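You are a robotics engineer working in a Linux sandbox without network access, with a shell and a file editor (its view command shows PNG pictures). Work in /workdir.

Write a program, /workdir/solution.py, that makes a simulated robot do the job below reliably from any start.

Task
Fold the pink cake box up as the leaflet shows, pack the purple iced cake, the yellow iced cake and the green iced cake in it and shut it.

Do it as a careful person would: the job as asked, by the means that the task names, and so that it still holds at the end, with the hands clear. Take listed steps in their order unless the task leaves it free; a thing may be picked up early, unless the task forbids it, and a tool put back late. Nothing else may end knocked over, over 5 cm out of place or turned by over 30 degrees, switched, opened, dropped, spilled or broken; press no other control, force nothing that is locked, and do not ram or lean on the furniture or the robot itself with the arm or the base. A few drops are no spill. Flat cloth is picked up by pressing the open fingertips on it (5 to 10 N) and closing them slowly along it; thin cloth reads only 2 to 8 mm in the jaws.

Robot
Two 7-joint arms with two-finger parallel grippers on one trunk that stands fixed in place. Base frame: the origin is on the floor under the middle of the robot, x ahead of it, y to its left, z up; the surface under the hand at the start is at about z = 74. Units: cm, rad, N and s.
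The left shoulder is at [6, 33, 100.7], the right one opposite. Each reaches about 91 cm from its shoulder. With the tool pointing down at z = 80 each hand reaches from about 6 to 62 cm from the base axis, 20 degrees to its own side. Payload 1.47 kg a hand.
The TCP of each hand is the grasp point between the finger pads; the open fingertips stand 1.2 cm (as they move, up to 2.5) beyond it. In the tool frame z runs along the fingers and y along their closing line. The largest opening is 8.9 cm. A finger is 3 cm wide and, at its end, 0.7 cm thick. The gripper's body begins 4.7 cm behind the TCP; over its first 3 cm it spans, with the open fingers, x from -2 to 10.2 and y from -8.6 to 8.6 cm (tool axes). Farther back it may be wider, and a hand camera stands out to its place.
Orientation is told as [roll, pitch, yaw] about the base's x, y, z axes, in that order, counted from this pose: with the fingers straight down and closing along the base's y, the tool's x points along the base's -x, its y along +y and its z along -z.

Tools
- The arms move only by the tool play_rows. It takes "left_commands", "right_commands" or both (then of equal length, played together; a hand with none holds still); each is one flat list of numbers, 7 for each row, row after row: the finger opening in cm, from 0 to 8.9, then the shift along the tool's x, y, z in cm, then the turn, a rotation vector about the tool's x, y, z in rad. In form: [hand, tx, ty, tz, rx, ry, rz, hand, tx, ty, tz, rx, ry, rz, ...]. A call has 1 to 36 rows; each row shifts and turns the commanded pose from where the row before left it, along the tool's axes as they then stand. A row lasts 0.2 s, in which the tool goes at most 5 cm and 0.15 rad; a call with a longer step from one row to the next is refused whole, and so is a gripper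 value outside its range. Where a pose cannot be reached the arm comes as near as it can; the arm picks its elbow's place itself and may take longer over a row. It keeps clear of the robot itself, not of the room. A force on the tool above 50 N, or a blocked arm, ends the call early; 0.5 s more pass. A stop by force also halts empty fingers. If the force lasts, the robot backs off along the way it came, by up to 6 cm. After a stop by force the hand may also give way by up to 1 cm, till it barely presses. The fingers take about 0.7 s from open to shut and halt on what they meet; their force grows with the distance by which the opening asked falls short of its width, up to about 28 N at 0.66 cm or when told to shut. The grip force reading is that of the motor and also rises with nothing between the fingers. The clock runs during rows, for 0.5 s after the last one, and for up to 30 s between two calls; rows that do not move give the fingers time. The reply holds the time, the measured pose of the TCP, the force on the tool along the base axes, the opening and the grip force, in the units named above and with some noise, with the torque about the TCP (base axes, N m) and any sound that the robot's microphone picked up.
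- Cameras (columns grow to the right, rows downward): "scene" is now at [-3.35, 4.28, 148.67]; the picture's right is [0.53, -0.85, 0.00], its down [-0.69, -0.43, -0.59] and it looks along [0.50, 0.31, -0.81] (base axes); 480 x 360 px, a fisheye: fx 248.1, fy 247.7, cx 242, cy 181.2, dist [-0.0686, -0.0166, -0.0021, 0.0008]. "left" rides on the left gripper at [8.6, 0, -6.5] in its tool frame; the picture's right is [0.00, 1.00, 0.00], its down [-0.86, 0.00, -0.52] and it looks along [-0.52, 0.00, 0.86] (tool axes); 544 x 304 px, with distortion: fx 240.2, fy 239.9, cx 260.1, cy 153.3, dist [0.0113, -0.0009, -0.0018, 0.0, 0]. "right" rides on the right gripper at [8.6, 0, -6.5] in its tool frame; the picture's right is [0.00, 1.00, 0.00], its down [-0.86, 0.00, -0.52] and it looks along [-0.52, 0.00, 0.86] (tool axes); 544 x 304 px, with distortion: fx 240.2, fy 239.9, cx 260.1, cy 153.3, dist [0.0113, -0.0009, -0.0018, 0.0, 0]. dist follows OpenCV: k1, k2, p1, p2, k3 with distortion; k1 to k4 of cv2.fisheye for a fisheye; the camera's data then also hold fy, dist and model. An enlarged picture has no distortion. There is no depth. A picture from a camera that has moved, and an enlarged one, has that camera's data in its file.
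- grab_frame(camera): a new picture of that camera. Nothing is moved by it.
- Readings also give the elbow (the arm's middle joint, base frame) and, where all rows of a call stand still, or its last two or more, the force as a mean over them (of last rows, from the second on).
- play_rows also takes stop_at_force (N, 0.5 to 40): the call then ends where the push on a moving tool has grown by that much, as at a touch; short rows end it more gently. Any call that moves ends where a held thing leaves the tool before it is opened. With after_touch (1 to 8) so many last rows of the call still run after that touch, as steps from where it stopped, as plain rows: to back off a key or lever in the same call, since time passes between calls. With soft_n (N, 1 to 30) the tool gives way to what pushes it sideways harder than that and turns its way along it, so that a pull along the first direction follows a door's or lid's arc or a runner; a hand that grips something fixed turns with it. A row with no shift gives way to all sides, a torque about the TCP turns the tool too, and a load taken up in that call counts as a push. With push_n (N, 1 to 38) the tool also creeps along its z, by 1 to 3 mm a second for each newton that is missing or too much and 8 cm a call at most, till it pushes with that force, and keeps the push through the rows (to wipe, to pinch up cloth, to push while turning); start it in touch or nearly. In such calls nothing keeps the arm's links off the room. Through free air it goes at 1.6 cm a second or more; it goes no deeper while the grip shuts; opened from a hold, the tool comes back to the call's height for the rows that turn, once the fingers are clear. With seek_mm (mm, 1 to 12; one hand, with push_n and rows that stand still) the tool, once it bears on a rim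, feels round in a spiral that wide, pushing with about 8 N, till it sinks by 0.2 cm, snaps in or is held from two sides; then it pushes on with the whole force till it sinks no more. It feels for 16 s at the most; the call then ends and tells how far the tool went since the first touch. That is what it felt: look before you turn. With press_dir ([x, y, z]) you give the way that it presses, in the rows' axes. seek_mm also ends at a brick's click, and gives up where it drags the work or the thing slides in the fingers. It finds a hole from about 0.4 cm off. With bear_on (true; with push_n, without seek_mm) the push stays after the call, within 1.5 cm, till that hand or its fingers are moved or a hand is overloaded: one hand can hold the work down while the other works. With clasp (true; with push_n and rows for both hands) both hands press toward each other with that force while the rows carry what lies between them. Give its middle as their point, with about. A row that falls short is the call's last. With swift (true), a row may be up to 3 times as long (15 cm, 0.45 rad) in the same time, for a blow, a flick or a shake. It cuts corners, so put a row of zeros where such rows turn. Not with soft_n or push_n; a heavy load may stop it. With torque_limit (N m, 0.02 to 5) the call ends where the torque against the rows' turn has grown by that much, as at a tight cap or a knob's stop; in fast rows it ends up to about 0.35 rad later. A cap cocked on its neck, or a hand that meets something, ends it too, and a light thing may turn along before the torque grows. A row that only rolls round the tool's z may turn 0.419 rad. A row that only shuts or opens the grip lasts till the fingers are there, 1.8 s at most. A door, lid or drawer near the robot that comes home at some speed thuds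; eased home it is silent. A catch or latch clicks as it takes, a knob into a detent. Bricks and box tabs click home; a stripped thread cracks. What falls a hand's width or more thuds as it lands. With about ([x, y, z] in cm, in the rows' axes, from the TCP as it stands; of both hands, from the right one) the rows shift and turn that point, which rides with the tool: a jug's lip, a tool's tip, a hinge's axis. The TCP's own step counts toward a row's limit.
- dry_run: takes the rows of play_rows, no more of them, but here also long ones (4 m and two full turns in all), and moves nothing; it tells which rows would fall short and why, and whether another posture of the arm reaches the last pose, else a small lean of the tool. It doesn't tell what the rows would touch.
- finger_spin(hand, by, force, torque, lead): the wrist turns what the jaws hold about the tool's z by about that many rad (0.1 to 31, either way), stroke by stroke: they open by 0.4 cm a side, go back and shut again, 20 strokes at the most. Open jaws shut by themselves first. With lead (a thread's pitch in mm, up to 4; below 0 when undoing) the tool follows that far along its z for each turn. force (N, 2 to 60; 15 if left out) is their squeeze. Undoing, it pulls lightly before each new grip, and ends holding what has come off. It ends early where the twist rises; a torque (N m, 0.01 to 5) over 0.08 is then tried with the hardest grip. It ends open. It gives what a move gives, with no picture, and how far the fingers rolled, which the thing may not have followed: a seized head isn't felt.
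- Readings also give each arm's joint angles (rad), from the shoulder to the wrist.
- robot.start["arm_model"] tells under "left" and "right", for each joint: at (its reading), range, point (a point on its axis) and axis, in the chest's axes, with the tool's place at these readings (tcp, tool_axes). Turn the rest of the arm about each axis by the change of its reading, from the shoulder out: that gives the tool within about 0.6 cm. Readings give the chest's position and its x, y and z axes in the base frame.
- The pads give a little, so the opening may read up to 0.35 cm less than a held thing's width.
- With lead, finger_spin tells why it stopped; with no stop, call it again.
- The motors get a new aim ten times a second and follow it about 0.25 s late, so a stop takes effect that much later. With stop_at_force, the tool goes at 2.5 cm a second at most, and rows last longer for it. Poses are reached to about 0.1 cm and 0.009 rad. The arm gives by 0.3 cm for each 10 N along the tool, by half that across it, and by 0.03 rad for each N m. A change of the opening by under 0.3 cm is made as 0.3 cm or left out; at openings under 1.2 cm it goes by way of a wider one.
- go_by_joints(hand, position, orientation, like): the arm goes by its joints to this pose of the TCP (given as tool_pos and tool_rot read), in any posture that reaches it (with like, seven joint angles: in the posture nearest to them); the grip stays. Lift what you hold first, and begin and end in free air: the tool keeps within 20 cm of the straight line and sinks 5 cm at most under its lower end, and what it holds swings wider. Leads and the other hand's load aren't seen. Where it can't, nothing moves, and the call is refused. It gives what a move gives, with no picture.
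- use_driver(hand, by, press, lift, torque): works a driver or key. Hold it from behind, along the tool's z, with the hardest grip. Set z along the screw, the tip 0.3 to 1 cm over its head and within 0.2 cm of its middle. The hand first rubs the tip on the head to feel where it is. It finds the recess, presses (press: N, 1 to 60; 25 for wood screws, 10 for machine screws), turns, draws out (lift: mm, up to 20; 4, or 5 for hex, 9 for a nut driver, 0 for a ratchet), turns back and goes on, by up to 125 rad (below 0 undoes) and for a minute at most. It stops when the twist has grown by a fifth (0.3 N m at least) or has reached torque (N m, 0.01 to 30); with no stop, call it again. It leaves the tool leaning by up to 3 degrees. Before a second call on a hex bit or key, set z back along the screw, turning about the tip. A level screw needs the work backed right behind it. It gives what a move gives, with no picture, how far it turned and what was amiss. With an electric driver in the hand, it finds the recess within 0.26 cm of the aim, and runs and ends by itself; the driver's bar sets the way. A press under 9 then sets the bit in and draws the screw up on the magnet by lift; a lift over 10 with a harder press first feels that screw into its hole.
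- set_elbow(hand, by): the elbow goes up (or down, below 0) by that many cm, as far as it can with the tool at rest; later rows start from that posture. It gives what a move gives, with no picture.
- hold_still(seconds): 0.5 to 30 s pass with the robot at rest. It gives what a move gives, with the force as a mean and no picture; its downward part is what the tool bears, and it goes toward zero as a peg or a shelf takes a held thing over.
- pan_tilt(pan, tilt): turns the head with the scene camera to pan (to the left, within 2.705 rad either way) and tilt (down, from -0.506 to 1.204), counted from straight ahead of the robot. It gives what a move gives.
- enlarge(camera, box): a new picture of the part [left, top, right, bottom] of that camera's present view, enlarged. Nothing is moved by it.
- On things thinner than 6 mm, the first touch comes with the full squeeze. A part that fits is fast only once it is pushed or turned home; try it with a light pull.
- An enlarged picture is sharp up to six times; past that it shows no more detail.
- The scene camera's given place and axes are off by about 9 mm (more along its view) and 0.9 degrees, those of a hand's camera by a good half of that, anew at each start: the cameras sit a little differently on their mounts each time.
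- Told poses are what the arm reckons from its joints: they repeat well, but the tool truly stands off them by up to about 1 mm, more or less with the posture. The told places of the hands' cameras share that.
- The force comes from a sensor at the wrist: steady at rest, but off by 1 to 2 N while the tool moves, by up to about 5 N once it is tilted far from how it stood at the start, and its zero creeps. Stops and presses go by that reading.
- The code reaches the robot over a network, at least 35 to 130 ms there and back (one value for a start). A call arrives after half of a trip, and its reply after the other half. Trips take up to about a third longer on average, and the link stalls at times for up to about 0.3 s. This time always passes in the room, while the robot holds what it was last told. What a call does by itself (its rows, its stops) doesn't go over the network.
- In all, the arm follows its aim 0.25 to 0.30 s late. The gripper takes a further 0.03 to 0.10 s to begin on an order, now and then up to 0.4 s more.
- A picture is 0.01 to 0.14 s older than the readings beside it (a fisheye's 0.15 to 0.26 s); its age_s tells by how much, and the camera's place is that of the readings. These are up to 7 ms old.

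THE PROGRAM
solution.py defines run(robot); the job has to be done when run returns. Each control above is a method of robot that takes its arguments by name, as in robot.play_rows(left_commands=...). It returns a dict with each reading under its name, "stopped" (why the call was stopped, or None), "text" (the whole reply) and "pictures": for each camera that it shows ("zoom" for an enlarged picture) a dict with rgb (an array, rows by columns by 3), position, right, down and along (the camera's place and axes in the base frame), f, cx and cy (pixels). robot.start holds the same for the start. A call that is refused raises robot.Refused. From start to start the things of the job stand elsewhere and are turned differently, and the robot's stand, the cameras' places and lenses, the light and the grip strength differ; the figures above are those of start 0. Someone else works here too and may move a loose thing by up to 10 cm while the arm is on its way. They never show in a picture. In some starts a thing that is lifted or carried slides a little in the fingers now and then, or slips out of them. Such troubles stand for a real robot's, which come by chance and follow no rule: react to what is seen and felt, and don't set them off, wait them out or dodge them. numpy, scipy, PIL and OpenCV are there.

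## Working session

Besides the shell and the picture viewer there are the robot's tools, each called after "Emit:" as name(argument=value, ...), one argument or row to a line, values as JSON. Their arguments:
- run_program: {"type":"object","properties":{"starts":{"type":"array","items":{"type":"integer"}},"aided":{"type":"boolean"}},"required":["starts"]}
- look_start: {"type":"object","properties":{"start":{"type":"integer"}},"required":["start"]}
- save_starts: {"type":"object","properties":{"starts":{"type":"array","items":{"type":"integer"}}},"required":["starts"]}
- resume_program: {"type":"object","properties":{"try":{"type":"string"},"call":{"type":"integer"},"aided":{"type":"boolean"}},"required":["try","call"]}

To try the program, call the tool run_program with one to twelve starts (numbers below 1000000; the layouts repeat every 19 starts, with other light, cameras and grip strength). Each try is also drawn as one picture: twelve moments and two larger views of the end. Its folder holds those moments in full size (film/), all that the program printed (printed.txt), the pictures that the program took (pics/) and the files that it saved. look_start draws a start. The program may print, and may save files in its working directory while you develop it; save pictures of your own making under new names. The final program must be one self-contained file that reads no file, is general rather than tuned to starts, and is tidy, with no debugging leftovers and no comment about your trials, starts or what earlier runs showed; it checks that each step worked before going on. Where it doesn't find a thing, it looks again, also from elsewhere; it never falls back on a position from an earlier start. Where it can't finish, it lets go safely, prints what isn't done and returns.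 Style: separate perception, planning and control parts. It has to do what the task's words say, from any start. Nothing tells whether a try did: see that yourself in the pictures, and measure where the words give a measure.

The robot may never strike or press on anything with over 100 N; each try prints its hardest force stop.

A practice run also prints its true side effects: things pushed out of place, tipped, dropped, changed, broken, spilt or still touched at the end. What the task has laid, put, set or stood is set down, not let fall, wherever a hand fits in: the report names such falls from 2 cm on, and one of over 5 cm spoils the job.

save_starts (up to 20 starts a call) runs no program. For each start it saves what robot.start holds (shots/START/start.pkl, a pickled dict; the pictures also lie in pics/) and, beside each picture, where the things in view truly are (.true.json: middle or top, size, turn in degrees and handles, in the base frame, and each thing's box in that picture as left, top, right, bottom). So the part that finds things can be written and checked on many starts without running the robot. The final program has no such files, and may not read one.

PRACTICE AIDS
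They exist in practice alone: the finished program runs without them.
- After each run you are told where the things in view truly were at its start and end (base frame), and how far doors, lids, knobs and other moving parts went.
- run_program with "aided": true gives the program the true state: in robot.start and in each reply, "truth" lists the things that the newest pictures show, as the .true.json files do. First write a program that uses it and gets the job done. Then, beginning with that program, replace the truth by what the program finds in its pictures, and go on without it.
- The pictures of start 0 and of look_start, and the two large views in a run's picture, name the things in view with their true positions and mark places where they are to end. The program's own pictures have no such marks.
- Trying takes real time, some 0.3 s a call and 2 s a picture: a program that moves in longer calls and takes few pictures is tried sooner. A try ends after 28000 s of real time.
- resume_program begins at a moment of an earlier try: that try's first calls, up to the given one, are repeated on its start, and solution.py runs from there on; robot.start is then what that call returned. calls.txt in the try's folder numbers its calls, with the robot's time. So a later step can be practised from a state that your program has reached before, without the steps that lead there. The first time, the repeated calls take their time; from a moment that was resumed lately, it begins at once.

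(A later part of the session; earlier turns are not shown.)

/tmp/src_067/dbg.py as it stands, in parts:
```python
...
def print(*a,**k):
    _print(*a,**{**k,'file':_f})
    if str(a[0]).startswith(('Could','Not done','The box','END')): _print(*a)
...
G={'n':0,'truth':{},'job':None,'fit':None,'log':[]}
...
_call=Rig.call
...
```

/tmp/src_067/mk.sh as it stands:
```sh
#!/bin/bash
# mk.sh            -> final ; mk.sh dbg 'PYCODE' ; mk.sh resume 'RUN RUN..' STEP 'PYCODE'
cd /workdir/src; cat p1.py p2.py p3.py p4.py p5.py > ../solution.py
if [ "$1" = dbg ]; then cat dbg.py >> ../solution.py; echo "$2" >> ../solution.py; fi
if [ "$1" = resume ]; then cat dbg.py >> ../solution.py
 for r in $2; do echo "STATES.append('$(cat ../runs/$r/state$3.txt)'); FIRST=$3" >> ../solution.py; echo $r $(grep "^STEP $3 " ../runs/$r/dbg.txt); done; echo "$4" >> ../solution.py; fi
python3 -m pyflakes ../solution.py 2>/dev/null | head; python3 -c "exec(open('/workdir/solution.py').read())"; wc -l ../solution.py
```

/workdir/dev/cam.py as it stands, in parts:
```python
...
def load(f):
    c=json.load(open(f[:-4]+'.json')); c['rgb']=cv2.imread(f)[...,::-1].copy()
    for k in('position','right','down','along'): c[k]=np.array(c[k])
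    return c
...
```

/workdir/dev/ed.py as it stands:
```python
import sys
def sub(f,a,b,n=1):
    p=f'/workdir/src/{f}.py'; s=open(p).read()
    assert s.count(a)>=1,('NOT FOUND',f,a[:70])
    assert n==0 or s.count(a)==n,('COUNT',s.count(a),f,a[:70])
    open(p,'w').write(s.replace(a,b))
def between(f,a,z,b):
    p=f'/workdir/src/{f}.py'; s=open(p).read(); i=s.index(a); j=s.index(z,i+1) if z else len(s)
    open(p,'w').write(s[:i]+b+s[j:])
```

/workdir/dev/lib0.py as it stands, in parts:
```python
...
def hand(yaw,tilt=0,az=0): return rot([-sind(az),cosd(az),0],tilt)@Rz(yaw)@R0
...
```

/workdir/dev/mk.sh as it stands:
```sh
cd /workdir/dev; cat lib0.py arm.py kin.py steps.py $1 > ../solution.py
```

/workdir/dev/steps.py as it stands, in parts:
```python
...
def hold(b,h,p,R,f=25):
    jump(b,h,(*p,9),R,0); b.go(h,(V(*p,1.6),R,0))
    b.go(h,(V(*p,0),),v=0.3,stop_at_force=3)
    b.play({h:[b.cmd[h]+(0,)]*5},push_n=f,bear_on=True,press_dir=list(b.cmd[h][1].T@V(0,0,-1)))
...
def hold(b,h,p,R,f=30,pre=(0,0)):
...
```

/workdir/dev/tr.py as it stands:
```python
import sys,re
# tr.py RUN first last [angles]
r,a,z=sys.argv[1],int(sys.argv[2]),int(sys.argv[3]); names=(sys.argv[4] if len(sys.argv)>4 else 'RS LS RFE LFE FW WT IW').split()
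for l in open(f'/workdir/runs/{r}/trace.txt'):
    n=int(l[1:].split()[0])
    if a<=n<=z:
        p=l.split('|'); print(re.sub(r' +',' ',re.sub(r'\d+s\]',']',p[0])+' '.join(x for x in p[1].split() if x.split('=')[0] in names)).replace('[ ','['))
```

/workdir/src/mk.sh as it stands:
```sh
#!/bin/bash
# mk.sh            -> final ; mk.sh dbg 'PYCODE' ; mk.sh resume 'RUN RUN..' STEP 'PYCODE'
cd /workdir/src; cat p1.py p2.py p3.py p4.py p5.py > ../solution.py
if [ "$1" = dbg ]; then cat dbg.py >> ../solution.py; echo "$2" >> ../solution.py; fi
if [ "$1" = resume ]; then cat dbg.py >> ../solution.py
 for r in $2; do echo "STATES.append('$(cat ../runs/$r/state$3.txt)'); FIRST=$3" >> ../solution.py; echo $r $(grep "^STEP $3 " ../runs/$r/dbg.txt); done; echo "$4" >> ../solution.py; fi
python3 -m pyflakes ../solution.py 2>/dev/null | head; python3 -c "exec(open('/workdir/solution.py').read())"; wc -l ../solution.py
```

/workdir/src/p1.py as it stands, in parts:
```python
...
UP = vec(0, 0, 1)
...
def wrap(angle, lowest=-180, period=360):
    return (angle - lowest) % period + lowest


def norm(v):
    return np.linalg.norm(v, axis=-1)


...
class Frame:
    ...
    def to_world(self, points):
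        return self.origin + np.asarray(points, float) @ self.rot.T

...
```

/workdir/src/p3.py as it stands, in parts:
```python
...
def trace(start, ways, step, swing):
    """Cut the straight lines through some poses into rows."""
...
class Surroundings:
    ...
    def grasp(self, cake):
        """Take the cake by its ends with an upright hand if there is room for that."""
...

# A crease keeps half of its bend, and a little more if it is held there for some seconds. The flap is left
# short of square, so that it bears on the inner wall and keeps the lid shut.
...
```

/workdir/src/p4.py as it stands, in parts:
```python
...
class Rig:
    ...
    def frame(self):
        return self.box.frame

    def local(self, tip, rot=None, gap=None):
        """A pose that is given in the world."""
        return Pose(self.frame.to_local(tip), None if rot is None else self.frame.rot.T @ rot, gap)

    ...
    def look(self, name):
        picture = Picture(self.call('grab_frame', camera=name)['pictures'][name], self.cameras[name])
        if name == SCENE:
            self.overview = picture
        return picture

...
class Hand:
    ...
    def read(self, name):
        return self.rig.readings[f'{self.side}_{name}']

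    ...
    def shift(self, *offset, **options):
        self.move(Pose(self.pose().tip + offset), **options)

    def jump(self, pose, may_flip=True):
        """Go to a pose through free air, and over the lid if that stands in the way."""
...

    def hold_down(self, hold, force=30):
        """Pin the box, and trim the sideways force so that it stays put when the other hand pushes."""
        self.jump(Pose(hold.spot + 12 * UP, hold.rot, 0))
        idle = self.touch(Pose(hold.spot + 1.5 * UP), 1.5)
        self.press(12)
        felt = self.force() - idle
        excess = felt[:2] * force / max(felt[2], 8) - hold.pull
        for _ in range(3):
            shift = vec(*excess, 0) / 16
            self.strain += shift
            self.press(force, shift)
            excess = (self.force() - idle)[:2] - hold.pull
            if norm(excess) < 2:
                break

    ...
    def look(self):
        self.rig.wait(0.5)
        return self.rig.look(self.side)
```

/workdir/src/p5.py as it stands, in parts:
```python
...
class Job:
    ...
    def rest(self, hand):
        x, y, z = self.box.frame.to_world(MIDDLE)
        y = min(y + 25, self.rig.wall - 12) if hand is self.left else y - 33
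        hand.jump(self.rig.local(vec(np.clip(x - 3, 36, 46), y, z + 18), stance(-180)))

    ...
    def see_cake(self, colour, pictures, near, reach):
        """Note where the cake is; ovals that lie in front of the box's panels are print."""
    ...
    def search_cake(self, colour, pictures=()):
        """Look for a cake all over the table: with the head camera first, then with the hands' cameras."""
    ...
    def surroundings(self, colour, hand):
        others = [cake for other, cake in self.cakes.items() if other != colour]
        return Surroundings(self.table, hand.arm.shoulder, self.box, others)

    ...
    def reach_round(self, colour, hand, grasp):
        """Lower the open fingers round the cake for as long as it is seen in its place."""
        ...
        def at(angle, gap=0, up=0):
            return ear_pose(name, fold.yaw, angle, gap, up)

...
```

```bash
cd /workdir; for r in runs/06[78]_start* runs/077_*; do echo -n "$r "; grep "fit" $r/dbg.txt | tail -1 | sed 's/.* at //' | cut -c1-22 | tr -d '\n'; grep -E "SHORT" $r/dbg.txt | awk '{gsub(/\[/," ");gsub(/\]/," "); printf " %s%.1f", substr($4,1,1), $7}'; echo; done
```

```text
runs/067_start45 [50.1   7.64 73.99] -3 l-1.8 r-2.0 r-2.1 l-1.7 r-3.0 r-2.7 r-2.6
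runs/067_start46 [47.19  2.57 73.97] -4 l-1.9 r-1.9 l-1.6 r-1.9 l-1.7 r-1.3 l-1.8 r-2.5 r-2.3 r-2.2
runs/067_start48 [47.65  2.42 74.06] 0. l-1.9 r-1.8 r-1.3 l-1.8 r-2.6 r-2.3 r-2.3 r-2.2
runs/067_start49 [47.35 12.17 73.97] -4 r-2.2 r-2.0 r-3.1 r-2.6 r-2.6
runs/067_start50 [41.01  7.52 73.95] -2 l-1.5 r-1.8 r-1.7 l-1.5 r-2.5 r-2.4 r-2.2
runs/067_start51 [43.35  7.35 74.01] -4 l-1.7 r-1.9 r-1.0 l-1.5 r-2.8 r-2.5 r-2.2
runs/067_start52 [47.19 11.82 73.94] -3 l-1.7 r-2.2 r-1.5 l-1.5 r-3.0 r-2.8 r-2.6
runs/067_start53 [50.17  3.14 73.86] -2 l-2.1 r-2.0 r-1.8 l-1.8 r-2.8 r-2.3 r-2.2
runs/067_start55 [46.8   2.6  74.03] -5 l-1.8 r-1.8 r-1.9 l-1.7 r-1.3 l-1.7 r-2.6 r-2.4 r-2.2 r-2.2
runs/067_start56 [47.79  2.79 73.95] -5 l-1.9 r-1.9 r-1.3 l-1.7 r-2.7 r-2.5 r-2.3
runs/068_start32 [43.44  7.76 73.96] -3 l-1.6 r-2.0 r-1.6 l-1.5 r-2.9 r-2.5 r-2.3
runs/068_start46 [47.2   2.62 73.98] -5 l-1.9 r-1.9 r-1.2 l-1.7 r-2.7 r-2.3 r-2.1
runs/068_start55 [46.69  2.71 74.03] -2 l-1.8 r-1.8 r-1.3 l-1.7 r-2.6 r-2.3 r-2.1
runs/068_start57 [49.99 12.87 74.01] -3 l-1.7 r-2.4 r-1.5 l-1.6 r-3.3 r-3.0 r-2.8
runs/068_start58 [51.02 12.15 74.03] 2. l-1.8 r-2.2 r-1.6 l-1.6 r-3.2 r-2.7 r-2.8
runs/068_start59 [47.44  2.3  73.96] -2 l-1.8 r-1.8 r-1.9 l-1.7 r-1.3 l-1.8 r-2.5 r-2.3 r-2.3
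runs/068_start60 [47.05  8.24 73.88] -3 l-1.7 r-1.4 l-1.6 r-2.9
runs/068_start61 [47.61  2.64 73.95] -3 l-1.9 r-1.8 r-1.3 l-1.8 r-2.7 r-2.4 r-2.1
runs/068_start62 [47.54  7.9  74.05] -2 l-1.8 r-2.0 r-1.4 l-1.6 r-2.9 r-2.4 r-2.4
runs/068_start63 [47.31  2.67 73.97] -2 r-1.9 r-1.7 l-1.8 r-2.7 r-2.4 r-2.2
runs/068_start66 [47.05  2.44 73.95] -2 l-2.0 l-2.0 r-1.2 l-1.8 r-2.8 r-2.4
runs/068_start73 [44.3  17.25 73.94] -2 l-1.5 r-2.3 l-1.4 r-1.6 l-1.4 r-3.1 r-2.7 r-2.7
runs/077_start1004 [43.91 17.68 73.97] -2 l-1.6 r-2.5 r-1.4 l-1.3
runs/077_start111 [44.21 17.17 74.06] -2 l-1.5 r-2.3 r-1.7 l-1.4
runs/077_start130 [44.07 16.37 73.95] -4 l-1.4 r-2.3 r-1.9 l-1.4 r-3.3
runs/077_start92 [43.67 17.17 73.91] -3 l-1.5 r-2.4 r-1.6 l-1.4 r-3.3
```

```bash
cd /workdir
cat > /tmp/e.py <<'EOF'
exec(open('/workdir/dev/ed.py').read())
sub('p3','''# A crease keeps half of its bend,''','''
def holding_force(spot, shoulder):
    """How hard a hand presses on a spot of the world: less at full stretch, where the arm sags under the load."""
    return 30 * min(1, (72 / norm((spot - shoulder)[:2])) ** 2)


# A crease keeps half of its bend,''')
sub('p4','''    def hold_down(self, hold, force=30):
        """Pin the box, and trim the sideways force so that it stays put when the other hand pushes."""
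''','''    def hold_down(self, hold):
        """Pin the box, and trim the sideways force so that it stays put when the other hand pushes."""
        force = holding_force(self.rig.frame.to_world(hold.spot), self.arm.shoulder)
''')
EOF
python3 /tmp/e.py; sed -n '/^LID_BACK/,/^Fold =/p' src/p3.py; src/mk.sh resume '077_start1004' 10 'TRIES=3; VERBOSE=False'
```

```text
LID_BACK = Hold(RIGHT, vec(0, 12.5, 0), stance(-180, 42, -90), vec(0, -4))


def holding_force(spot, shoulder):
    """How hard a hand presses on a spot of the world: less at full stretch, where the arm sags under the load."""
    return 30 * min(1, (72 / norm((spot - shoulder)[:2])) ** 2)


# A crease keeps half of its bend, and a little more if it is held there for some seconds. The flap is left
# short of square, so that it bears on the inner wall and keeps the lid shut.
Fold = namedtuple('Fold', 'hold yaw bend dwell least')
077_start1004 STEP 10 [412 688s] fold the near wing real 778 cpu 48
1865 ../solution.py
```

Emit:
resume_program(
  try="runs/077_start1004",
  call=412,
  aided=true,
)

```text
start 1004: the program ran to its end; ended at 1175 s after 308 calls; force stops 0; side effects: none; picture: runs/078_start1004/film.png
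truly, at the start (base frame, cm): pink cake box middle [40.8, 30.7, 74.1], turned -111.0 degrees; purple iced cake middle [30.6, 54.7, 75.2], turned 54.0 degrees; pink cake box inside top [41.0, 30.7, 74.3], turned -111.0 degrees; yellow iced cake middle [53.1, 48.9, 75.2], turned 127.0 degrees; green iced cake middle [38.4, 11.5, 75.2], turned 13.0 degrees; pink cake box right back ear middle [45.1, 17.5, 74.1], turned to 0.0 degrees (shut 90.0, open 0.0); pink cake box right lid wing middle [53.5, 15.3, 74.1], turned to 0.0 degrees (shut 90.0, open 0.0); pink cake box left side middle [44.7, 40.8, 74.1], turned to 0.0 degrees (shut 90.0, open 0.0); pink cake box left front ear middle [36.3, 44.0, 74.1], turned to -0.0 degrees (shut 90.0, open 0.0); pink cake box right side middle [36.9, 20.6, 74.1], turned to 0.0 degrees (shut 90.0, open 0.0); pink cake box left back ear middle [52.9, 37.6, 74.1], turned to 0.0 degrees (shut 90.0, open 0.0); pink cake box front wall middle [32.6, 33.9, 74.1], turned to -0.0 degrees (shut 90.0, open 0.0); pink cake box lid middle [56.8, 24.5, 74.1], turned to -0.0 degrees (shut 90.0, open 0.0); pink cake box wall top middle [30.3, 34.8, 74.1], turned to -0.0 degrees (shut 90.0, open 0.0); pink cake box back wall middle [49.0, 27.5, 74.1], turned to -0.0 degrees (shut 90.0, open 0.0); napkin middle [53.0, -19.4, 75.9], its own corners [[51.6, -22.1, 74.0], [42.5, -17.7, 74.1], [51.8, -10.9, 74.6], [65.9, -26.5, 74.1]], 24% lying open
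truly, at the end (base frame, cm): pink cake box middle [44.2, 17.8, 74.1], turned -2.0 degrees; purple iced cake middle [39.3, 18.6, 75.5], turned 88.0 degrees; pink cake box inside top [44.2, 18.0, 74.3], turned -2.0 degrees; yellow iced cake middle [44.2, 18.5, 75.5], turned 91.0 degrees; green iced cake middle [49.2, 18.3, 75.5], turned 88.0 degrees; napkin middle [53.0, -19.4, 75.9], its own corners [[51.6, -22.1, 74.0], [42.5, -17.7, 74.1], [51.8, -10.9, 74.6], [65.9, -26.5, 74.1]], 24% lying open; pink cake box wall top middle [44.0, 11.5, 78.5], turned to 80.8 degrees (shut 90.0, open 0.0); pink cake box front wall middle [44.0, 11.1, 76.3], turned to 89.4 degrees (shut 90.0, open 0.0); pink cake box lid flap middle [44.0, 12.3, 77.1], turned to 87.6 degrees (shut 90.0, open 0.0); pink cake box inner wall middle [44.0, 11.9, 76.4], turned to 98.1 degrees (shut 90.0, open 0.0); pink cake box left front ear middle [38.1, 11.7, 76.3], turned to 89.6 degrees (shut 90.0, open 0.0); pink cake box right front ear middle [49.9, 11.3, 76.3], turned to 89.6 degrees (shut 90.0, open 0.0); pink cake box back wall middle [44.4, 24.6, 76.3], turned to 86.9 degrees (shut 90.0, open 0.0); pink cake box left back ear middle [38.2, 24.4, 76.3], turned to 89.4 degrees (shut 90.0, open 0.0); pink cake box right back ear middle [50.6, 24.0, 76.3], turned to 89.3 degrees (shut 90.0, open 0.0); pink cake box lid middle [44.2, 18.5, 78.6], turned to 91.5 degrees (shut 90.0, open 0.0)
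truly, parts that move: pink cake box right back ear turns from 90 (shut) to 0 (open) degrees: 0 at the start, -69.9 to 143.2 on the way, 89.3 at the end; pink cake box right lid wing turns from 90 (shut) to 0 (open) degrees: 0 at the start, 0 to 158.6 on the way, 94.1 at the end; pink cake box left side turns from 90 (shut) to 0 (open) degrees: 0 at the start, 0 to 158 on the way, 90.6 at the end; pink cake box left front ear turns from 90 (shut) to 0 (open) degrees: -0 at the start, -70.1 to 151.5 on the way, 89.6 at the end; pink cake box right side turns from 90 (shut) to 0 (open) degrees: 0 at the start, -0.3 to 158 on the way, 90 at the end; pink cake box left back ear turns from 90 (shut) to 0 (open) degrees: 0 at the start, -70.1 to 143.9 on the way, 89.4 at the end; pink cake box front wall turns from 90 (shut) to 0 (open) degrees: -0 at the start, -0 to 90.8 on the way, 89.4 at the end; pink cake box lid turns from 90 (shut) to 0 (open) degrees: -0 at the start, -0.2 to 91.5 on the way, 91.5 at the end
Could not pack the yellow cake: stopped in row 2 (left hand): the held thing left the tool; the commanded pose is now the measured one
The box is folded, packed and shut.
END [720 1175s] real 623
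```

```bash
cd /workdir; grep -v "^      " runs/078_start1004/dbg.txt | cut -c1-150 | awk '/STEP 14/{f=1} {print}' | grep -vE "heard" | head -90; for s in 1002 1003 1006 1007; do cat runs/076_start$s/printed.txt; done
```

```text
STEP 10 [412 688s] fold the near wing real 0 cpu 1
    SHORT [414 693s] left [-0.62 -0.14 -1.38] 0.018 [-0.003, 0.19, 0.03, 2.459, 1.005, 0.808, -0.857]
    fit [423 702s] lrs 0.93/425 at [43.84 17.52 73.97] -2.4 err [-0.06  0.12] -0.4
    hold [428 714s] [ 2.84  1.42 23.7 ] [-0.66 -0.5   0.  ]
    fit [433 719s] ls 0.87/296 at [43.92 17.66 73.97] -2.8 err [-0.08  0.06] -0.8
    fit [450 757s] ls 0.79/221 at [44.04 17.64 73.97] -2.8 err [-0.06  0.14] -0.8
    crease near wing 92.0 true 92.9
   = RS=92 LS=92 RFE=90 LFE=90 RBE=84 LBE=84 FW=89 WT=80 IW=99 LW=93
STEP 11 [450 757s] fold the far wing real 77 cpu 3
    SHORT [452 763s] right [-0.67 -0.49 -2.92] 0.044 [0.866, 1.07, 0.119, 1.175, 0.983, 0.531, 0.154]
    fit [460 769s] lrs 0.96/239 at [44.03 17.57 73.97] -2.7 err [0.03 0.07] -0.7
    hold [466 782s] [-4.65 -1.22 26.6 ] [ 0.14 -0.7   0.  ]
    fit [470 785s] ls 0.94/229 at [43.97 17.66 73.97] -2.9 err [-0.13  0.06] -0.9
    fit [487 823s] ls 0.97/199 at [43.93 17.65 73.97] -3.1 err [-0.17  0.05] -1.1
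    crease far wing 95.0 true 94.3
   = RS=92 LS=92 RFE=90 LFE=90 RBE=84 LBE=84 FW=89 WT=80 IW=99 LW=93 RW=94
STEP 12 [487 823s] fold the flap real 144 cpu 5
    SHORT [489 829s] right [ 0.04 -0.7  -2.65] 0.033 [0.96, 0.965, 0.227, 1.412, 1.121, 0.051, -0.038]
    fit [497 835s] lrs 0.90/328 at [44.01 17.7  73.97] -2.1 err [-0.09  0.1 ] -0.1
    fit [497 835s] lrs 0.90/328 at [44.01 17.7  73.97] -2.1 err [-0.09  0.1 ] -0.1
    hold [503 848s] [-0.25 -4.01 28.4 ] [-0.56 -0.41  0.  ]
    fit [507 850s] ls 0.93/219 at [44.19 17.81 73.97] -2.2 err [-0.01  0.11] -0.2
    fit [523 880s] ls 0.88/141 at [44.19 17.92 73.97] -1.9 err [-0.01  0.12] 0.1
    crease flap 6.0 true 10.1
    fit [527 883s] ls 0.89/146 at [44.21 17.97 73.97] -1.9 err [0.01 0.17] 0.1
    crease flap 19.0 true 10.1
    fit [542 911s] ls 0.88/143 at [44.21 17.95 73.97] -1.9 err [0.01 0.15] 0.1
    crease flap 70.0 true 66.0
   = RS=92 LS=92 RFE=90 LFE=90 RBE=84 LBE=84 FW=89 WT=80 IW=99 LW=93 RW=94 FL=66
STEP 13 [542 911s] raise the back wall real 232 cpu 9
    SHORT [544 914s] right [-0.63 -0.43 -2.66] 0.034 [0.86, 0.869, 0.178, 1.525, 1.121, 0.284, -0.052]
    fit [554 925s] lrs 0.85/391 at [44.18 17.75 73.97] -2.5 err [-0.02  0.05] -0.5
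    fit [554 925s] lrs 0.85/389 at [44.18 17.75 73.97] -2.6 err [-0.02  0.05] -0.6
    fit [567 969s] rs 0.94/268 at [44.13 17.82 73.97] -2.2 err [0.03 0.02] -0.2
    crease back wall 45.5 true 46.0
   = RS=90 LS=91 RFE=90 LFE=90 RBE=86 LBE=87 FW=89 WT=81 IW=98 BW=46 LID=7 LW=93 RW=94 FL=66
STEP 14 [567 969s] pack the purple cake real 295 cpu 11
    fit [572 975s] rs 0.94/271 at [44.   17.8  73.97] -2.3 err [-0.1 -0. ] -0.3
    cake [577 981s] purple 1 [30.41 54.76] 54 0.08 err [-0.19  0.06] 0 0
    share [580 984s] purple 1 [ 0.19 -0.06  1.23] 54.0 0 [0.0, 0.0]
    share [583 987s] purple 1 [ 0.19 -0.06  1.23] 54.0 0 [0.0, 0.1]
    STOP [584 989s] stopped in row 5 (left hand): the held thing left the tool; the commanded pose is now the measured one
    share [588 992s] purple 1 [ 0.09 -0.16  1.23] 54.0 0 [1.2, 0.1]
    share [593 1003s] purple 1 [ 0.22 -0.1   1.23] 88.0 0 [1.2, 0.0]
    share [598 1008s] purple 1 [ 0.22 -0.1   1.26] 88.0 0 [0.1, 0.1]
   = RS=90 LS=91 RFE=90 LFE=90 RBE=86 LBE=87 FW=89 WT=81 IW=98 BW=46 LID=7 LW=93 RW=94 FL=66
STEP 15 [599 1012s] pack the yellow cake real 331 cpu 12
    fit [604 1017s] rs 0.94/268 at [44.01 17.82 73.97] -2.2 err [-0.09  0.02] -0.2
    cake [609 1021s] yellow 1 [52.99 51.72] -55 0.13 err [-0.11 -0.08] -2 0
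    share [612 1024s] yellow 1 [0.11 0.08 1.23] 127.0 0 [0.1, 0.1]
    share [615 1026s] yellow 1 [0.11 0.08 1.23] 127.0 0 [0.1, 0.0]
    STOP [617 1030s] stopped in row 2 (left hand): the held thing left the tool; the commanded pose is now the measured one
Could not pack the yellow cake: stopped in row 2 (left hand): the held thing left the tool; the commanded pose is now the measured one
    fit [626 1039s] rs 0.95/268 at [44.02 17.82 73.97] -2.2 err [-0.08  0.02] -0.2
    cake [631 1043s] yellow 1 [53.02 51.68] -55 0.15 err [-0.08 -0.12] -2 0
    share [634 1045s] yellow 1 [0.08 0.12 1.23] 127.0 0 [0.1, 0.0]
    share [637 1048s] yellow 1 [0.08 0.12 1.23] 127.0 0 [0.1, 0.0]
    share [641 1052s] yellow 1 [0.08 0.12 1.63] 128.0 0 [0.7, 0.0]
    share [646 1061s] yellow 1 [0.16 0.08 1.63] 91.0 0 [1.1, 0.1]
    share [651 1067s] yellow 1 [0.16 0.08 1.26] 91.0 0 [0.1, 0.1]
   = RS=90 LS=91 RFE=90 LFE=90 RBE=86 LBE=87 FW=89 WT=81 IW=98 BW=46 LID=7 LW=93 RW=94 FL=66
STEP 16 [652 1070s] pack the green cake real 385 cpu 14
    fit [657 1074s] rs 0.93/269 at [44.03 17.8  73.97] -2.4 err [-0.07  0.  ] -0.4
    cake [662 1079s] green 1 [34.9  -5.26] 12 0.14 err [-0.1   0.14] -1 0
    share [665 1082s] green 1 [ 0.1  -0.14  1.23] 13.0 0 [0.2, 0.0]
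    share [668 1085s] green 1 [ 0.1  -0.14  1.23] 13.0 0 [0.0, 0.0]
    STOP [669 1087s] stopped in row 5 (right hand): the held thing left the tool; the commanded pose is now the measured one
    share [673 1090s] green 1 [ 0.   -0.14  1.33] 13.0 0 [0.1, 1.3]
    share [678 1098s] green 1 [0.1  0.01 1.33] 88.0 0 [0.0, 1.3]
    share [683 1104s] green 1 [0.1  0.01 1.26] 88.0 0 [0.0, 0.0]
   = RS=90 LS=91 RFE=90 LFE=90 RBE=86 LBE=87 FW=89 WT=81 IW=98 BW=46 LID=7 LW=93 RW=94 FL=66
STEP 17 [684 1106s] check the packing real 450 cpu 14
    fit [689 1109s] rs 0.88/313 at [44.12 17.84 73.97] -2.0 err [0.02 0.04] 0.0
    share [689 1109s] purple 1 [ 0.11 -0.11  1.26] 88.0 0 [0.1, 0.2]
    share [689 1109s] yellow 1 [0.06 0.06 1.26] 91.0 0 [0.1, 0.2]
    share [689 1109s] green 1 [ 0.01 -0.07  1.26] 88.0 0 [0.1, 0.2]
   = RS=90 LS=91 RFE=90 LFE=90 RBE=86 LBE=87 FW=89 WT=81 IW=98 BW=46 LID=7 LW=93 RW=94 FL=66
STEP 18 [689 1109s] shut the lid real 457 cpu 15
    fit [694 1112s] rs 0.92/324 at [44.11 17.85 73.97] -2.1 err [0.01 0.05] -0.1
    fit [719 1172s] rs 0.92/297 at [44.15 17.92 73.97] -2.1 err [-0.05  0.12] -0.1
    crease lid 95.0 true 91.5
   = RS=90 LS=91 RFE=90 LFE=90 RBE=89 LBE=89 FW=89 WT=81 IW=98 BW=87 LID=92 LW=93 RW=94 FL=88
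The box is folded, packed and shut.
END [720 1175s] real 623
Could not fold the flap: the edge slipped off the pad
The box is folded, packed and shut.
Could not pack the purple cake: stopped in row 5 (left hand): the held thing left the tool; the commanded pose is now the measured one
The box is folded, packed and shut.
Could not fold the far front ear: go_by_joints was refused: it found no way there; nothing moved
The box is folded, packed and shut.
Could not fold the flap: the edge slipped off the pad
The box is folded, packed and shut.
```

```bash
cd /workdir; python3 dev/tr.py 078_start1004 614 650 'X' | cut -c1-120; echo; for r in runs/06[278]_start*; do grep -H -B2 -A4 "Could not pack\|Could not slide" $r/dbg.txt | grep -E "Could|cake \[" | cut -c1-170; done
```

```text
[616 ] l 5 [7.68 34.23 0.47] d [0.01 0.01 -0.13] g 4.96 12.8 F [-0.61 0.38 -0.3 ] 
[617 ] l 3 [7.64 34.25 1.57] d [-0.03 0.03 -2.03] g 5.48 1.0 F [-0.8 0.07 0. ] 
[618 ] l 4 [7.7 34.25 0.67] d [0.06 0. 0.07] g 5.48 1.0 F [-0.81 0.27 1.1 ] 
[619 ] l 3 [7.66 34.25 0.56] d [0.02 0. -0.04] g 7.47 0.1 F [-0.61 0.18 0.3 ] 
[620 ] l 7 [7.64 34.22 4.58] d [0. -0.03 -0.02] g 7.47 0.1 F [-0.92 0.46 0.2 ] 
[621 ] l 3 [7.62 34.21 14.61] d [-0. 0. 0.03] g 7.47 0.0 F [-0.61 0.38 0.5 ] 
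[623 ] r 1 [-1.73 -27.6 18. ] d [-0. -0.01 0. ] g 2.96 0.1 F [0.41 -0.18 0.2 ] 
[628 ] l 1 [-3.94 30.38 17.95] d [0. 0.01 -0.05] g 7.96 0.1 F [-0.51 0.38 0.3 ] 
[632 ] l 4 [7.76 34.19 3.17] d [0.05 0.01 0.07] g 7.96 0.4 F [-0.62 0.58 0.6 ] 
[635 ] l 5 [7.73 34.19 0.59] d [0.02 0.01 -0.01] g 7.96 0.0 F [-0.91 0.37 0.2 ] 
[638 ] l 5 [7.69 34.18 0.59] d [-0.02 0.01 -0.01] g 5.44 0.9 F [-0.72 0.47 -0.6 ] 
[639 ] l 3 [7.68 34.19 3.64] d [-0.03 0.01 0.04] g 5.44 1.1 F [-0.91 0.17 -0.1 ] 
[642 ] l 5 [15.49 34.24 3.62] d [-0.01 0.07 0.02] g 5.44 1.2 F [-0.71 0.37 0.5 ] 
[644 ] l 21 [-0.02 0.64 5.84] d [-0.02 0.04 0.04] g 5.44 1.1 F [-0.73 0.67 -0.2 ] 
[647 ] l 4 [0.01 0.58 1.88] d [0.01 -0.02 0.01] g 5.44 1.8 F [-0.43 0.78 0.1 ] 
[648 ] l 3 [0.01 0.66 0.8 ] d [0.01 0.06 0.03] g 5.44 1.6 F [-0.41 0.18 0.2 ] 
[649 ] l 6 [-0.02 0.6 9.32] d [-0.02 0. 0.05] g 6.99 0.0 F [-0.62 0.48 0.4 ] 

runs/062_start30/dbg.txt:Could not pack the yellow cake: stopped in row 5 (left hand): the held thing left the tool; the commanded pose is now the measured one
runs/062_start30/dbg.txt-    cake [717 1182s] yellow 1 [47.19 14.96] -77 0.42 err [-0.41 -0.24] 7 0
runs/062_start33/dbg.txt:Could not pack the green cake: stopped in row 5 (right hand): the held thing left the tool; the commanded pose is now the measured one
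runs/062_start33/dbg.txt-    cake [698 1175s] green 1 [52.24 12.03] 83 0.18 err [-0.26 -0.27] -1 0
runs/067_start45/dbg.txt:Could not pack the yellow cake: stopped in row 21 (left hand): the held thing left the tool; the commanded pose is now the measured one
runs/067_start45/dbg.txt-    cake [602 1011s] yellow 1 [49.16  7.81] -83 0.43 err [-0.84 -0.29] 9 0
runs/067_start45/dbg.txt-    cake [605 1014s] yellow 1 [49.39  7.88] -88 0.32 err [-0.61 -0.22] 4 0
runs/067_start56/dbg.txt:Could not slide the blank into place: stopped in row 3 (left hand): the held thing left the tool; the commanded pose is now the measured one
runs/067_start56/dbg.txt-    cake [77 120s] green 1 [50.71 -6.94] 6 0.14 err [0.01 0.16] 0 0
```

```bash
cd /workdir; python3 dev/tr.py 078_start1004 507 541 'FL LID BW' | cut -c1-120; for r in runs/06[78]_start*; do echo -n "$(basename $r) "; sed -n '/^STEP 12 /,/^STEP 13 /p' $r/dbg.txt | grep -E "crease|Could" | cut -c1-60 | tr -s ' ' | tr '\n' ';'; echo; done
```

```text
[508 ] l 21 [-0.05 25.96 0.92] d [-0.05 -0.06 -0.04] g 3.0 0.1 F [-0.31 0.29 0.4 ] 
[509 ] l 7 [-0.07 25.96 0.38] d [-0.07 -0.06 0.72] g 3.0 0.1 F [-0.42 0.38 0.2 ] 
[510 ] l 5 [0.11 25.09 0.38] d [0.11 0.37 0.04] g 3.11 3.1 F [-0.46 6.69 0.6 ] 
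[511 ] l 1 [0.11 25.09 0.37] d [0.11 0.4 0.04] g 3.11 2.8 F [-0.36 6.89 0.3 ] 
[512 ] l 4 [0.13 25.02 0.8 ] d [0.13 0.5 0.05] g 3.15 4.3 F [0.36 8.82 -0.6 ] LID=1 FL=4
[513 ] l 4 [0.13 24.96 1.41] d [0.13 0.57 0.06] g 3.18 5.3 F [0.01 10.11 -0.1 ] LID=3 FL=6
[514 ] l 4 [0.15 24.84 2.04] d [0.15 0.71 0.06] g 3.26 6.1 F [-1.3 12.96 0.1 ] LID=4 FL=10
[515 ] l 4 [0.13 24.54 2.83] d [0.13 0.77 0.18] g 3.18 5.6 F [-0.65 11.78 0.7 ] LID=4 FL=23
[516 ] l 4 [0.1 23.17 3.04] d [0.1 0.03 -0.04] g 3.0 0.1 F [-0.22 0.39 0.3 ] FL=9
[517 ] l 16 [0.11 25.99 0.4 ] d [0.11 0.05 -0.08] g 3.0 0.0 F [-0.51 0.28 0.4 ] FL=9
[518 ] l 15 [0.01 20.33 2.66] d [0.01 0. -0.01] g 3.0 0.0 F [-0.61 0.38 0.3 ] FL=10
[520 ] l 17 [0.09 23.19 10.3 ] d [0.09 0. 0.04] g 3.0 0.1 F [-0.42 0.58 0. ] FL=10
[528 ] l 21 [-0.01 26.13 0.99] d [-0.01 0.1 0.03] g 3.0 0.0 F [-0.51 0.38 0.2 ] FL=10
[529 ] l 7 [0.01 26.04 0.38] d [0.01 0.01 0.72] g 3.0 0.0 F [-0.91 0.27 0.3 ] FL=10
[530 ] l 6 [0.07 24.81 0.46] d [0.07 0.49 0.13] g 3.15 4.7 F [-0.57 8.39 1. ] FL=11
[531 ] l 1 [0.07 24.81 0.46] d [0.07 0.49 0.13] g 3.15 4.1 F [-0.37 8.29 1.1 ] FL=11
[532 ] l 4 [0.04 24.69 0.95] d [0.04 0.63 0.13] g 3.18 5.4 F [-1.05 10.87 1.3 ] FL=20
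[533 ] l 4 [0.06 24.31 1.65] d [0.06 0.68 0.2 ] g 3.26 6.0 F [-1.2 12.47 2.7 ] FL=32
[534 ] l 4 [0.08 23.38 2.11] d [0.08 0.3 0.14] g 3.11 3.3 F [-0.41 6.59 2.1 ] FL=56
[535 ] l 14 [0.01 26.08 0.54] d [0.01 0.02 0.06] g 3.0 0.8 F [-0.9 0.07 0.8 ] FL=20
[536 ] l 15 [0.09 20.34 2.78] d [0.09 0.12 0.26] g 3.03 1.2 F [-0.09 2.8 3.3 ] FL=118
[537 ] l 1 [0.12 20.14 2.62] d [0.12 0.11 0.25] g 3.03 1.5 F [-1.09 2.67 3.7 ] FL=123
[539 ] l 17 [0.02 23.12 10.31] d [0.02 0.03 0.05] g 3.0 0.1 F [-0.81 0.27 0.1 ] FL=66
067_start45  crease flap 62.5 true 65.1;
067_start46  crease flap 66.5 true 65.2;
067_start48  crease flap 68.0 true 66.2;
067_start49  crease flap 63.5 true 65.0;
067_start50  crease flap 63.5 true 66.6;
067_start51  crease flap 63.5 true 65.8;
067_start52  crease flap 64.0 true 66.0;
067_start53  crease flap 65.0 true 65.4;
067_start55 Could not fold the flap: the edge slipped off the pad; crease flap 11.0 true 12.1; crease flap 65.0 true 64.9;
067_start56  crease flap 66.5 true 65.6;
068_start32  crease flap 65.5 true 65.8;
068_start46  crease flap 67.5 true 65.7;
068_start55  crease flap 66.0 true 65.3;
068_start57  crease flap 67.5 true 65.9;
068_start58  crease flap 68.0 true 65.2;
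068_start59  crease flap 67.5 true 66.3;
068_start60  crease flap 66.0 true 65.4;
068_start61  crease flap 67.0 true 65.6;
068_start62  crease flap 65.5 true 64.7;
068_start63  crease flap 66.0 true 65.8;
068_start66  crease flap 68.5 true 65.4;
068_start73  crease flap 69.0 true 65.9;
```

```bash
cd /workdir; cat > dev/grips.py <<'EOF'
import re,glob,sys
for r in sorted(sum([glob.glob('runs/'+p) for p in sys.argv[1:]],[])):
    try: L=open(r+'/trace.txt').read().split('\n'); D=open(r+'/dbg.txt').read()
    except: continue
    stops={int(n):row for n,row in re.findall(r'STOP \[(\d+) \d+s\] stopped in row (\d+).*held thing',D)}
    prev={}; out=[]
    for l in L:
        m=re.match(r'\[(\d+) \d+s\] (\w) (\d+) \[(.*?)\] d \[.*?\] g (\S+) (\S+)',l)
        if not m: continue
        n,h,rows,tip,g,f=m.groups(); g=float(g); z=float(tip.split()[2])
        if h in prev and prev[h]-g>1.8 and prev[h]>6 and g>3.2 and z<1.6 and int(rows)<=6: out.append(f"{g}/{f}"+('*' if int(n) in stops else ''))
        prev[h]=g
    print(r[5:],' '.join(out))
EOF
python3 dev/grips.py '06[278]_*' '078*'
```

```text
062_start10 5.33/1.7 5.36/1.5 5.26/2.7 5.44/1.8 5.44/0.7
062_start17 5.44/1.8 5.51/1.3* 5.44/1.5 5.44/1.5
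062_start26 5.43/1.3 5.43/1.2 5.36/2.0 5.32/1.8 5.43/0.9 5.47/1.1*
062_start27 5.44/1.6 5.44/0.8 5.47/1.6 5.44/0.8
062_start30 5.49/1.2 5.43/1.3* 5.49/1.0 5.43/0.5 5.43/1.3
062_start31 5.43/1.3 5.43/2.0
062_start32 5.44/1.5 5.48/1.1 5.44/1.5 5.44/0.7 5.44/1.5*
062_start33 5.64/0.1* 3.83/2.2 5.43/1.0 5.36/2.0 5.36/1.8 5.43/1.6 5.43/1.6
062_start34 5.44/1.7 5.44/1.7 5.44/1.7 3.96/6.4* 5.44/0.9 5.44/1.0
062_start37 5.44/2.2 5.44/1.5 5.44/1.3* 3.85/2.2 5.44/1.1 5.44/1.2
067_start45 5.42/1.8 5.5/1.4 5.42/1.6* 5.5/1.0 5.42/1.5 5.38/1.4 5.42/1.6
067_start46 5.5/1.6 3.86/1.6 5.5/1.4 5.42/1.1 5.42/1.2
067_start48 5.43/1.5 5.43/1.4 5.43/1.3 5.43/1.2 5.37/1.2
067_start49 5.42/1.0 5.42/1.0 3.88/1.9 5.42/1.8* 5.42/1.3
067_start50 5.44/1.4 5.48/1.4 5.52/1.7* 5.48/1.1 5.4/1.0
067_start51 5.44/1.2 5.36/1.3 5.47/1.3* 5.44/1.5 5.51/1.2* 5.47/1.3*
067_start52 5.49/0.9 3.85/2.0 5.36/1.9 5.36/1.7 5.41/1.5
067_start53 5.43/1.5 5.43/1.1* 5.49/0.8 3.83/2.3 5.43/1.2 5.49/1.4
067_start55 5.4/0.5 5.45/1.2 5.53/1.0* 5.45/1.2
067_start56 5.45/1.3 5.45/0.9 5.45/1.4 3.8/2.6 5.45/1.1 5.45/1.3
068_start32 5.44/1.5 5.44/1.6* 5.44/1.5 5.44/1.2* 5.44/1.5
068_start46 5.42/1.2 5.42/1.5 5.38/2.0 5.5/1.2
068_start55 5.45/1.3 4.05/0.8* 5.47/0.9 5.45/1.0 5.47/0.9
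068_start57 5.48/1.5* 5.32/1.8 5.48/1.1* 5.24/2.1
068_start58 5.45/1.0 5.45/2.0* 5.45/0.8 5.4/1.3 5.45/1.0
068_start59 5.29/1.4 5.36/1.3 5.36/1.6 5.45/1.5 5.45/1.3
068_start60 5.49/0.8 5.43/1.4 5.43/1.3 5.49/1.3 5.43/1.6
068_start61 5.44/1.5* 5.44/1.2* 5.44/1.8 5.47/1.7* 5.44/1.0 5.47/0.9
068_start62 5.43/1.4 5.43/1.2* 5.43/1.3* 5.43/1.5* 5.43/0.8
068_start63 5.45/1.6 5.45/1.4 5.48/1.4 5.45/0.8 5.48/1.2
068_start66 5.44/1.1 5.44/1.2 5.44/1.2 5.48/0.6 5.4/1.1 5.35/1.3
068_start73 5.47/1.6 5.44/1.3 5.44/1.0 5.44/1.8* 5.44/1.8
078_start1004 5.44/1.0* 4.96/12.8 5.44/0.9 5.44/1.2*
```

```bash
cd /workdir; cat > /tmp/x.py <<'EOF'
KEEP=False; VERBOSE=False
def EXTRA(job):
    rig=job.rig; colour='yellow'; hand=job.left
    job.rest(job.left); job.search_cake(colour)
    e=job.cakes[colour]; grasp=job.surroundings(colour,hand).grasp(e)
    hand.jump(rig.local(*grasp.at(e.centre+8.5*UP))); job.see_cake(colour,[hand.look()],e.centre,15)
    c=job.cakes[colour]; grasp=grasp._replace(yaw=grasp.yaw+wrap(c.yaw-e.yaw,-90,180))
    job.reach_round(colour,hand,grasp); print(G['truth']['yellow iced cake'])
    def rows(*g):
        t=rig.readings['time']; r=_call(rig,'play_rows',left_commands=[float(x) for a in g for x in (a,0,0,0,0,0,0)])
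        return f"({r['time']-t:.1f}s {r['left_grip_width']}/{r['left_gripper_force']}{'*' if r['stopped'] else ''})"
    def samp(n):
        o=[]
        for _ in range(n):
            r=_call(rig,'hold_still',seconds=0.5); o.append(f"{r['left_grip_width']}/{r['left_gripper_force']}")
        return ' '.join(o)
    for name,seq in (('now',(6.7,5.4,5.4,5.4,5.4)),('nostay',(6.7,5.4)),('one',(5.4,)),('slow',(6.6,6.2,5.8,5.4)),('slowstay',(6.6,6.2,5.8,5.4,5.4,5.4))):
        for k in range(6):
            print(name,rows(*seq),samp(2),rows(5.4,5.4),rows(5.4,5.4)); rows(8)
    for g in (6,5.7,5.4,5.1,4.8,4.5,4.2,3.9,3.5,3): print(g,rows(g),samp(2))
    rows(8); hand.gap=8; hand.look(); print(G['truth']['yellow iced cake']); hand.shift(0,0,9); hand.look()
EOF
src/mk.sh resume '078_start1004' 15 "$(cat /tmp/x.py)"; head -3 runs/078_start1004/calls.txt; wc -l runs/078_start1004/calls.txt
```

```text
078_start1004 STEP 15 [599 1012s] pack the yellow cake real 331 cpu 12
1885 ../solution.py
1 1.2 s pan_tilt
2 2.2 s hold_still
3 2.3 s grab_frame
720 runs/078_start1004/calls.txt
```

Emit:
resume_program(
  try="runs/078_start1004",
  call=599,
  aided=true,
)

```text
start 1004: the program ran to its end; ended at 1267 s after 228 calls; force stops 0; side effects: cake yellow broken; picture: runs/079_start1004/film.png
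truly, at the start (base frame, cm): pink cake box middle [40.8, 30.7, 74.1], turned -111.0 degrees; purple iced cake middle [30.6, 54.7, 75.2], turned 54.0 degrees; pink cake box inside top [41.0, 30.7, 74.3], turned -111.0 degrees; yellow iced cake middle [53.1, 48.9, 75.2], turned 127.0 degrees; green iced cake middle [38.4, 11.5, 75.2], turned 13.0 degrees; pink cake box right back ear middle [45.1, 17.5, 74.1], turned to 0.0 degrees (shut 90.0, open 0.0); pink cake box right lid wing middle [53.5, 15.3, 74.1], turned to 0.0 degrees (shut 90.0, open 0.0); pink cake box left side middle [44.7, 40.8, 74.1], turned to 0.0 degrees (shut 90.0, open 0.0); pink cake box left front ear middle [36.3, 44.0, 74.1], turned to -0.0 degrees (shut 90.0, open 0.0); pink cake box right side middle [36.9, 20.6, 74.1], turned to 0.0 degrees (shut 90.0, open 0.0); pink cake box left back ear middle [52.9, 37.6, 74.1], turned to 0.0 degrees (shut 90.0, open 0.0); pink cake box front wall middle [32.6, 33.9, 74.1], turned to -0.0 degrees (shut 90.0, open 0.0); pink cake box lid middle [56.8, 24.5, 74.1], turned to -0.0 degrees (shut 90.0, open 0.0); pink cake box wall top middle [30.3, 34.8, 74.1], turned to -0.0 degrees (shut 90.0, open 0.0); pink cake box back wall middle [49.0, 27.5, 74.1], turned to -0.0 degrees (shut 90.0, open 0.0); napkin middle [53.0, -19.4, 75.9], its own corners [[51.6, -22.1, 74.0], [42.5, -17.7, 74.1], [51.8, -10.9, 74.6], [65.9, -26.5, 74.1]], 24% lying open
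truly, at the end (base frame, cm): pink cake box middle [44.1, 17.8, 74.1], turned -2.0 degrees; purple iced cake middle [39.3, 18.5, 75.5], turned 88.0 degrees; pink cake box inside top [44.1, 17.9, 74.3], turned -2.0 degrees; yellow iced cake middle [53.2, 52.0, 75.2], turned 129.0 degrees; green iced cake middle [35.0, -5.4, 75.2], turned 13.0 degrees; pink cake box right lid wing middle [52.6, 29.8, 83.3], turned to 94.1 degrees (shut 90.0, open 0.0); pink cake box lid middle [44.6, 31.2, 82.1], turned to 6.6 degrees (shut 90.0, open 0.0); napkin middle [53.0, -19.4, 75.9], its own corners [[51.6, -22.1, 74.0], [42.5, -17.7, 74.1], [51.8, -10.9, 74.6], [65.9, -26.5, 74.1]], 24% lying open; pink cake box wall top middle [43.9, 11.4, 78.5], turned to 80.7 degrees (shut 90.0, open 0.0); pink cake box left lid wing middle [36.4, 30.3, 83.3], turned to 92.7 degrees (shut 90.0, open 0.0); pink cake box front wall middle [43.9, 11.1, 76.3], turned to 89.4 degrees (shut 90.0, open 0.0); pink cake box inner wall middle [43.9, 11.8, 76.4], turned to 98.3 degrees (shut 90.0, open 0.0); pink cake box back wall middle [44.4, 25.9, 75.7], turned to 45.9 degrees (shut 90.0, open 0.0); pink cake box right back ear middle [50.6, 24.0, 76.3], turned to 86.4 degrees (shut 90.0, open 0.0); pink cake box left back ear middle [38.2, 24.4, 76.3], turned to 86.9 degrees (shut 90.0, open 0.0); pink cake box left side middle [35.5, 18.0, 76.3], turned to 90.6 degrees (shut 90.0, open 0.0)
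truly, parts that move: pink cake box right back ear turns from 90 (shut) to 0 (open) degrees: 0 at the start, 0 to 90 on the way, 86.4 at the end; pink cake box right lid wing turns from 90 (shut) to 0 (open) degrees: 0 at the start, 0 to 94.1 on the way, 94.1 at the end; pink cake box left side turns from 90 (shut) to 0 (open) degrees: 0 at the start, 0 to 91.8 on the way, 90.6 at the end; pink cake box left front ear turns from 90 (shut) to 0 (open) degrees: -0 at the start, -0 to -0 on the way, -0 at the end; pink cake box right side turns from 90 (shut) to 0 (open) degrees: 0 at the start, 0 to 91.8 on the way, 90 at the end; pink cake box left back ear turns from 90 (shut) to 0 (open) degrees: 0 at the start, 0 to 90 on the way, 86.9 at the end; pink cake box front wall turns from 90 (shut) to 0 (open) degrees: -0 at the start, -0 to 90.2 on the way, 89.4 at the end; pink cake box lid turns from 90 (shut) to 0 (open) degrees: -0 at the start, -0.2 to 18.2 on the way, 6.6 at the end
END [616 1267s] real 226
```

```bash
cd /workdir; cat runs/079_start1004/dbg.txt | cut -c1-420
```

```text
    cake [605 1018s] yellow 1 [52.97 51.71] -54 0.14 err [-0.13 -0.09] -1 0
    share [608 1021s] yellow 1 [0.13 0.09 1.23] 127.0 0 [0.2, 0.1]
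    share [611 1024s] yellow 1 [0.13 0.09 1.23] 127.0 0 [0.1, 0.1]
{'name': 'yellow iced cake', 'centre': [53.1, 51.8, 75.2], 'size': [5.9, 4.3, 2.5], 'yaw': 127.0, 'tilt': 0, 'foot_top_z': [74.0, 76.5]}
now (2.6s 5.48/1.1) 5.48/1.8 5.44/1.9 (0.5s 5.44/1.7*) (1.0s 5.44/2.2)
now (2.2s 5.44/1.5*) 5.44/1.7 5.44/1.8 (1.0s 5.44/1.7) (0.9s 5.44/1.2)
now (2.5s 5.44/1.1) 5.44/1.2 5.44/1.4 (1.0s 5.44/1.1) (1.0s 5.44/1.5)
now (2.5s 5.44/1.8) 5.44/1.6 5.44/1.3 (1.0s 5.44/1.7) (1.0s 5.44/1.3)
now (2.0s 5.48/1.2) 5.48/1.4 5.48/1.5 (1.0s 5.48/1.6) (1.0s 5.48/1.3)
now (2.0s 5.44/1.6) 5.44/2.0 5.44/1.7 (1.0s 5.44/1.6) (1.0s 5.44/2.0)
nostay (1.5s 5.48/1.8) 5.48/1.5 5.48/1.6 (1.0s 5.48/1.2) (0.9s 5.48/1.6)
nostay (1.4s 5.44/2.1) 5.44/1.1 5.44/1.4 (1.0s 5.44/1.9) (1.0s 5.44/1.7)
nostay (1.3s 5.48/1.4) 5.44/2.2 5.44/1.3 (1.0s 5.44/1.8) (1.0s 5.44/1.3)
nostay (1.4s 5.48/0.9) 5.48/1.6 5.48/1.5 (1.0s 5.48/1.7) (0.9s 5.48/1.6)
nostay (1.4s 5.44/1.3) 5.44/1.7 5.44/1.1 (1.0s 5.44/1.5) (1.0s 5.44/1.8)
nostay (1.6s 5.48/1.6) 5.48/1.2 5.48/1.7 (1.0s 5.48/1.5) (1.0s 5.48/1.2)
one (1.0s 5.44/1.5) 5.44/0.9 5.44/1.7 (1.0s 5.44/1.9) (1.0s 5.44/1.7)
one (1.7s 5.44/1.5) 5.44/1.8 5.44/1.2 (0.9s 5.44/1.4) (1.0s 5.44/1.9)
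one (1.2s 5.48/1.3) 5.48/1.0 5.48/1.6 (1.0s 5.48/1.2) (1.0s 5.48/1.6)
one (1.1s 5.44/1.4) 5.44/1.7 5.44/1.7 (0.9s 5.44/1.4) (1.0s 5.44/1.7)
one (1.2s 5.48/1.7) 5.48/1.3 5.48/1.2 (1.0s 5.48/1.4) (1.0s 5.48/0.8)
one (1.2s 5.44/1.8) 5.44/1.7 5.44/1.8 (1.0s 5.44/1.8) (1.0s 5.44/1.5)
slow (1.7s 5.44/1.1) 5.44/1.9 5.44/1.5 (0.9s 5.44/1.6) (1.0s 5.44/1.4)
slow (1.6s 5.44/1.3) 5.44/1.4 5.44/1.9 (1.0s 5.44/1.2) (1.0s 5.44/1.9)
slow (2.1s 5.4/1.1) 5.44/1.6 5.44/1.3 (0.9s 5.44/1.2) (1.0s 5.44/1.6)
slow (1.8s 5.44/1.9) 5.44/1.4 5.44/1.6 (1.0s 5.44/1.1) (0.9s 5.44/1.2)
slow (1.7s 5.44/1.6) 5.44/1.5 5.44/1.6 (1.0s 5.44/1.8) (1.0s 5.44/1.7)
slow (1.8s 5.44/1.6) 5.44/1.7 5.44/1.9 (0.9s 5.44/1.7) (1.0s 5.44/1.5)
slowstay (2.2s 5.44/1.9) 5.44/0.9 5.44/1.7 (1.0s 5.44/1.7) (1.0s 5.44/1.4)
slowstay (2.1s 5.44/1.5) 5.44/1.7 5.44/1.4 (0.9s 5.44/1.8) (1.0s 5.44/1.6)
slowstay (2.0s 5.44/1.2) 5.44/1.2 5.44/1.9 (1.0s 5.44/1.3) (0.9s 5.44/1.5)
slowstay (2.0s 5.44/1.9) 5.44/2.0 5.44/2.5 (1.0s 5.44/1.6) (1.0s 5.44/1.3)
slowstay (2.5s 5.4/1.1) 5.44/1.7 5.4/1.7 (1.0s 5.44/1.4) (1.0s 5.44/1.4)
slowstay (2.2s 5.44/0.9) 5.44/1.3 5.44/1.6 (0.9s 5.44/1.9) (1.0s 5.44/1.0)
6 (1.0s 6.03/0.0) 6.03/0.1 6.03/0.1
5.7 (1.4s 5.81/2.5*) 5.7/0.4 5.7/0.2
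5.4 (0.8s 5.44/1.5) 5.44/2.0 5.44/1.3
5.1 (0.9s 5.14/3.3) 5.22/3.6 5.22/2.9
4.8 (0.9s 4.96/4.6) 4.96/4.5 4.96/4.4
4.5 (0.8s 4.81/6.3) 4.81/5.9 4.81/5.5
4.2 (1.0s 4.48/7.8) 4.48/6.8 4.48/7.3
3.9 (0.8s 4.22/9.6) 4.22/9.0 4.22/8.8
3.5 (1.2s 3.89/11.2) 3.85/10.2 3.85/10.6
3 (0.8s 3.48/13.0) 3.48/11.3 3.48/11.6
{'name': 'yellow iced cake', 'centre': [53.2, 52.0, 75.2], 'size': [5.9, 4.3, 2.5], 'yaw': 129.0, 'tilt': 0, 'foot_top_z': [74.0, 76.5]}
END [616 1267s] real 226
```

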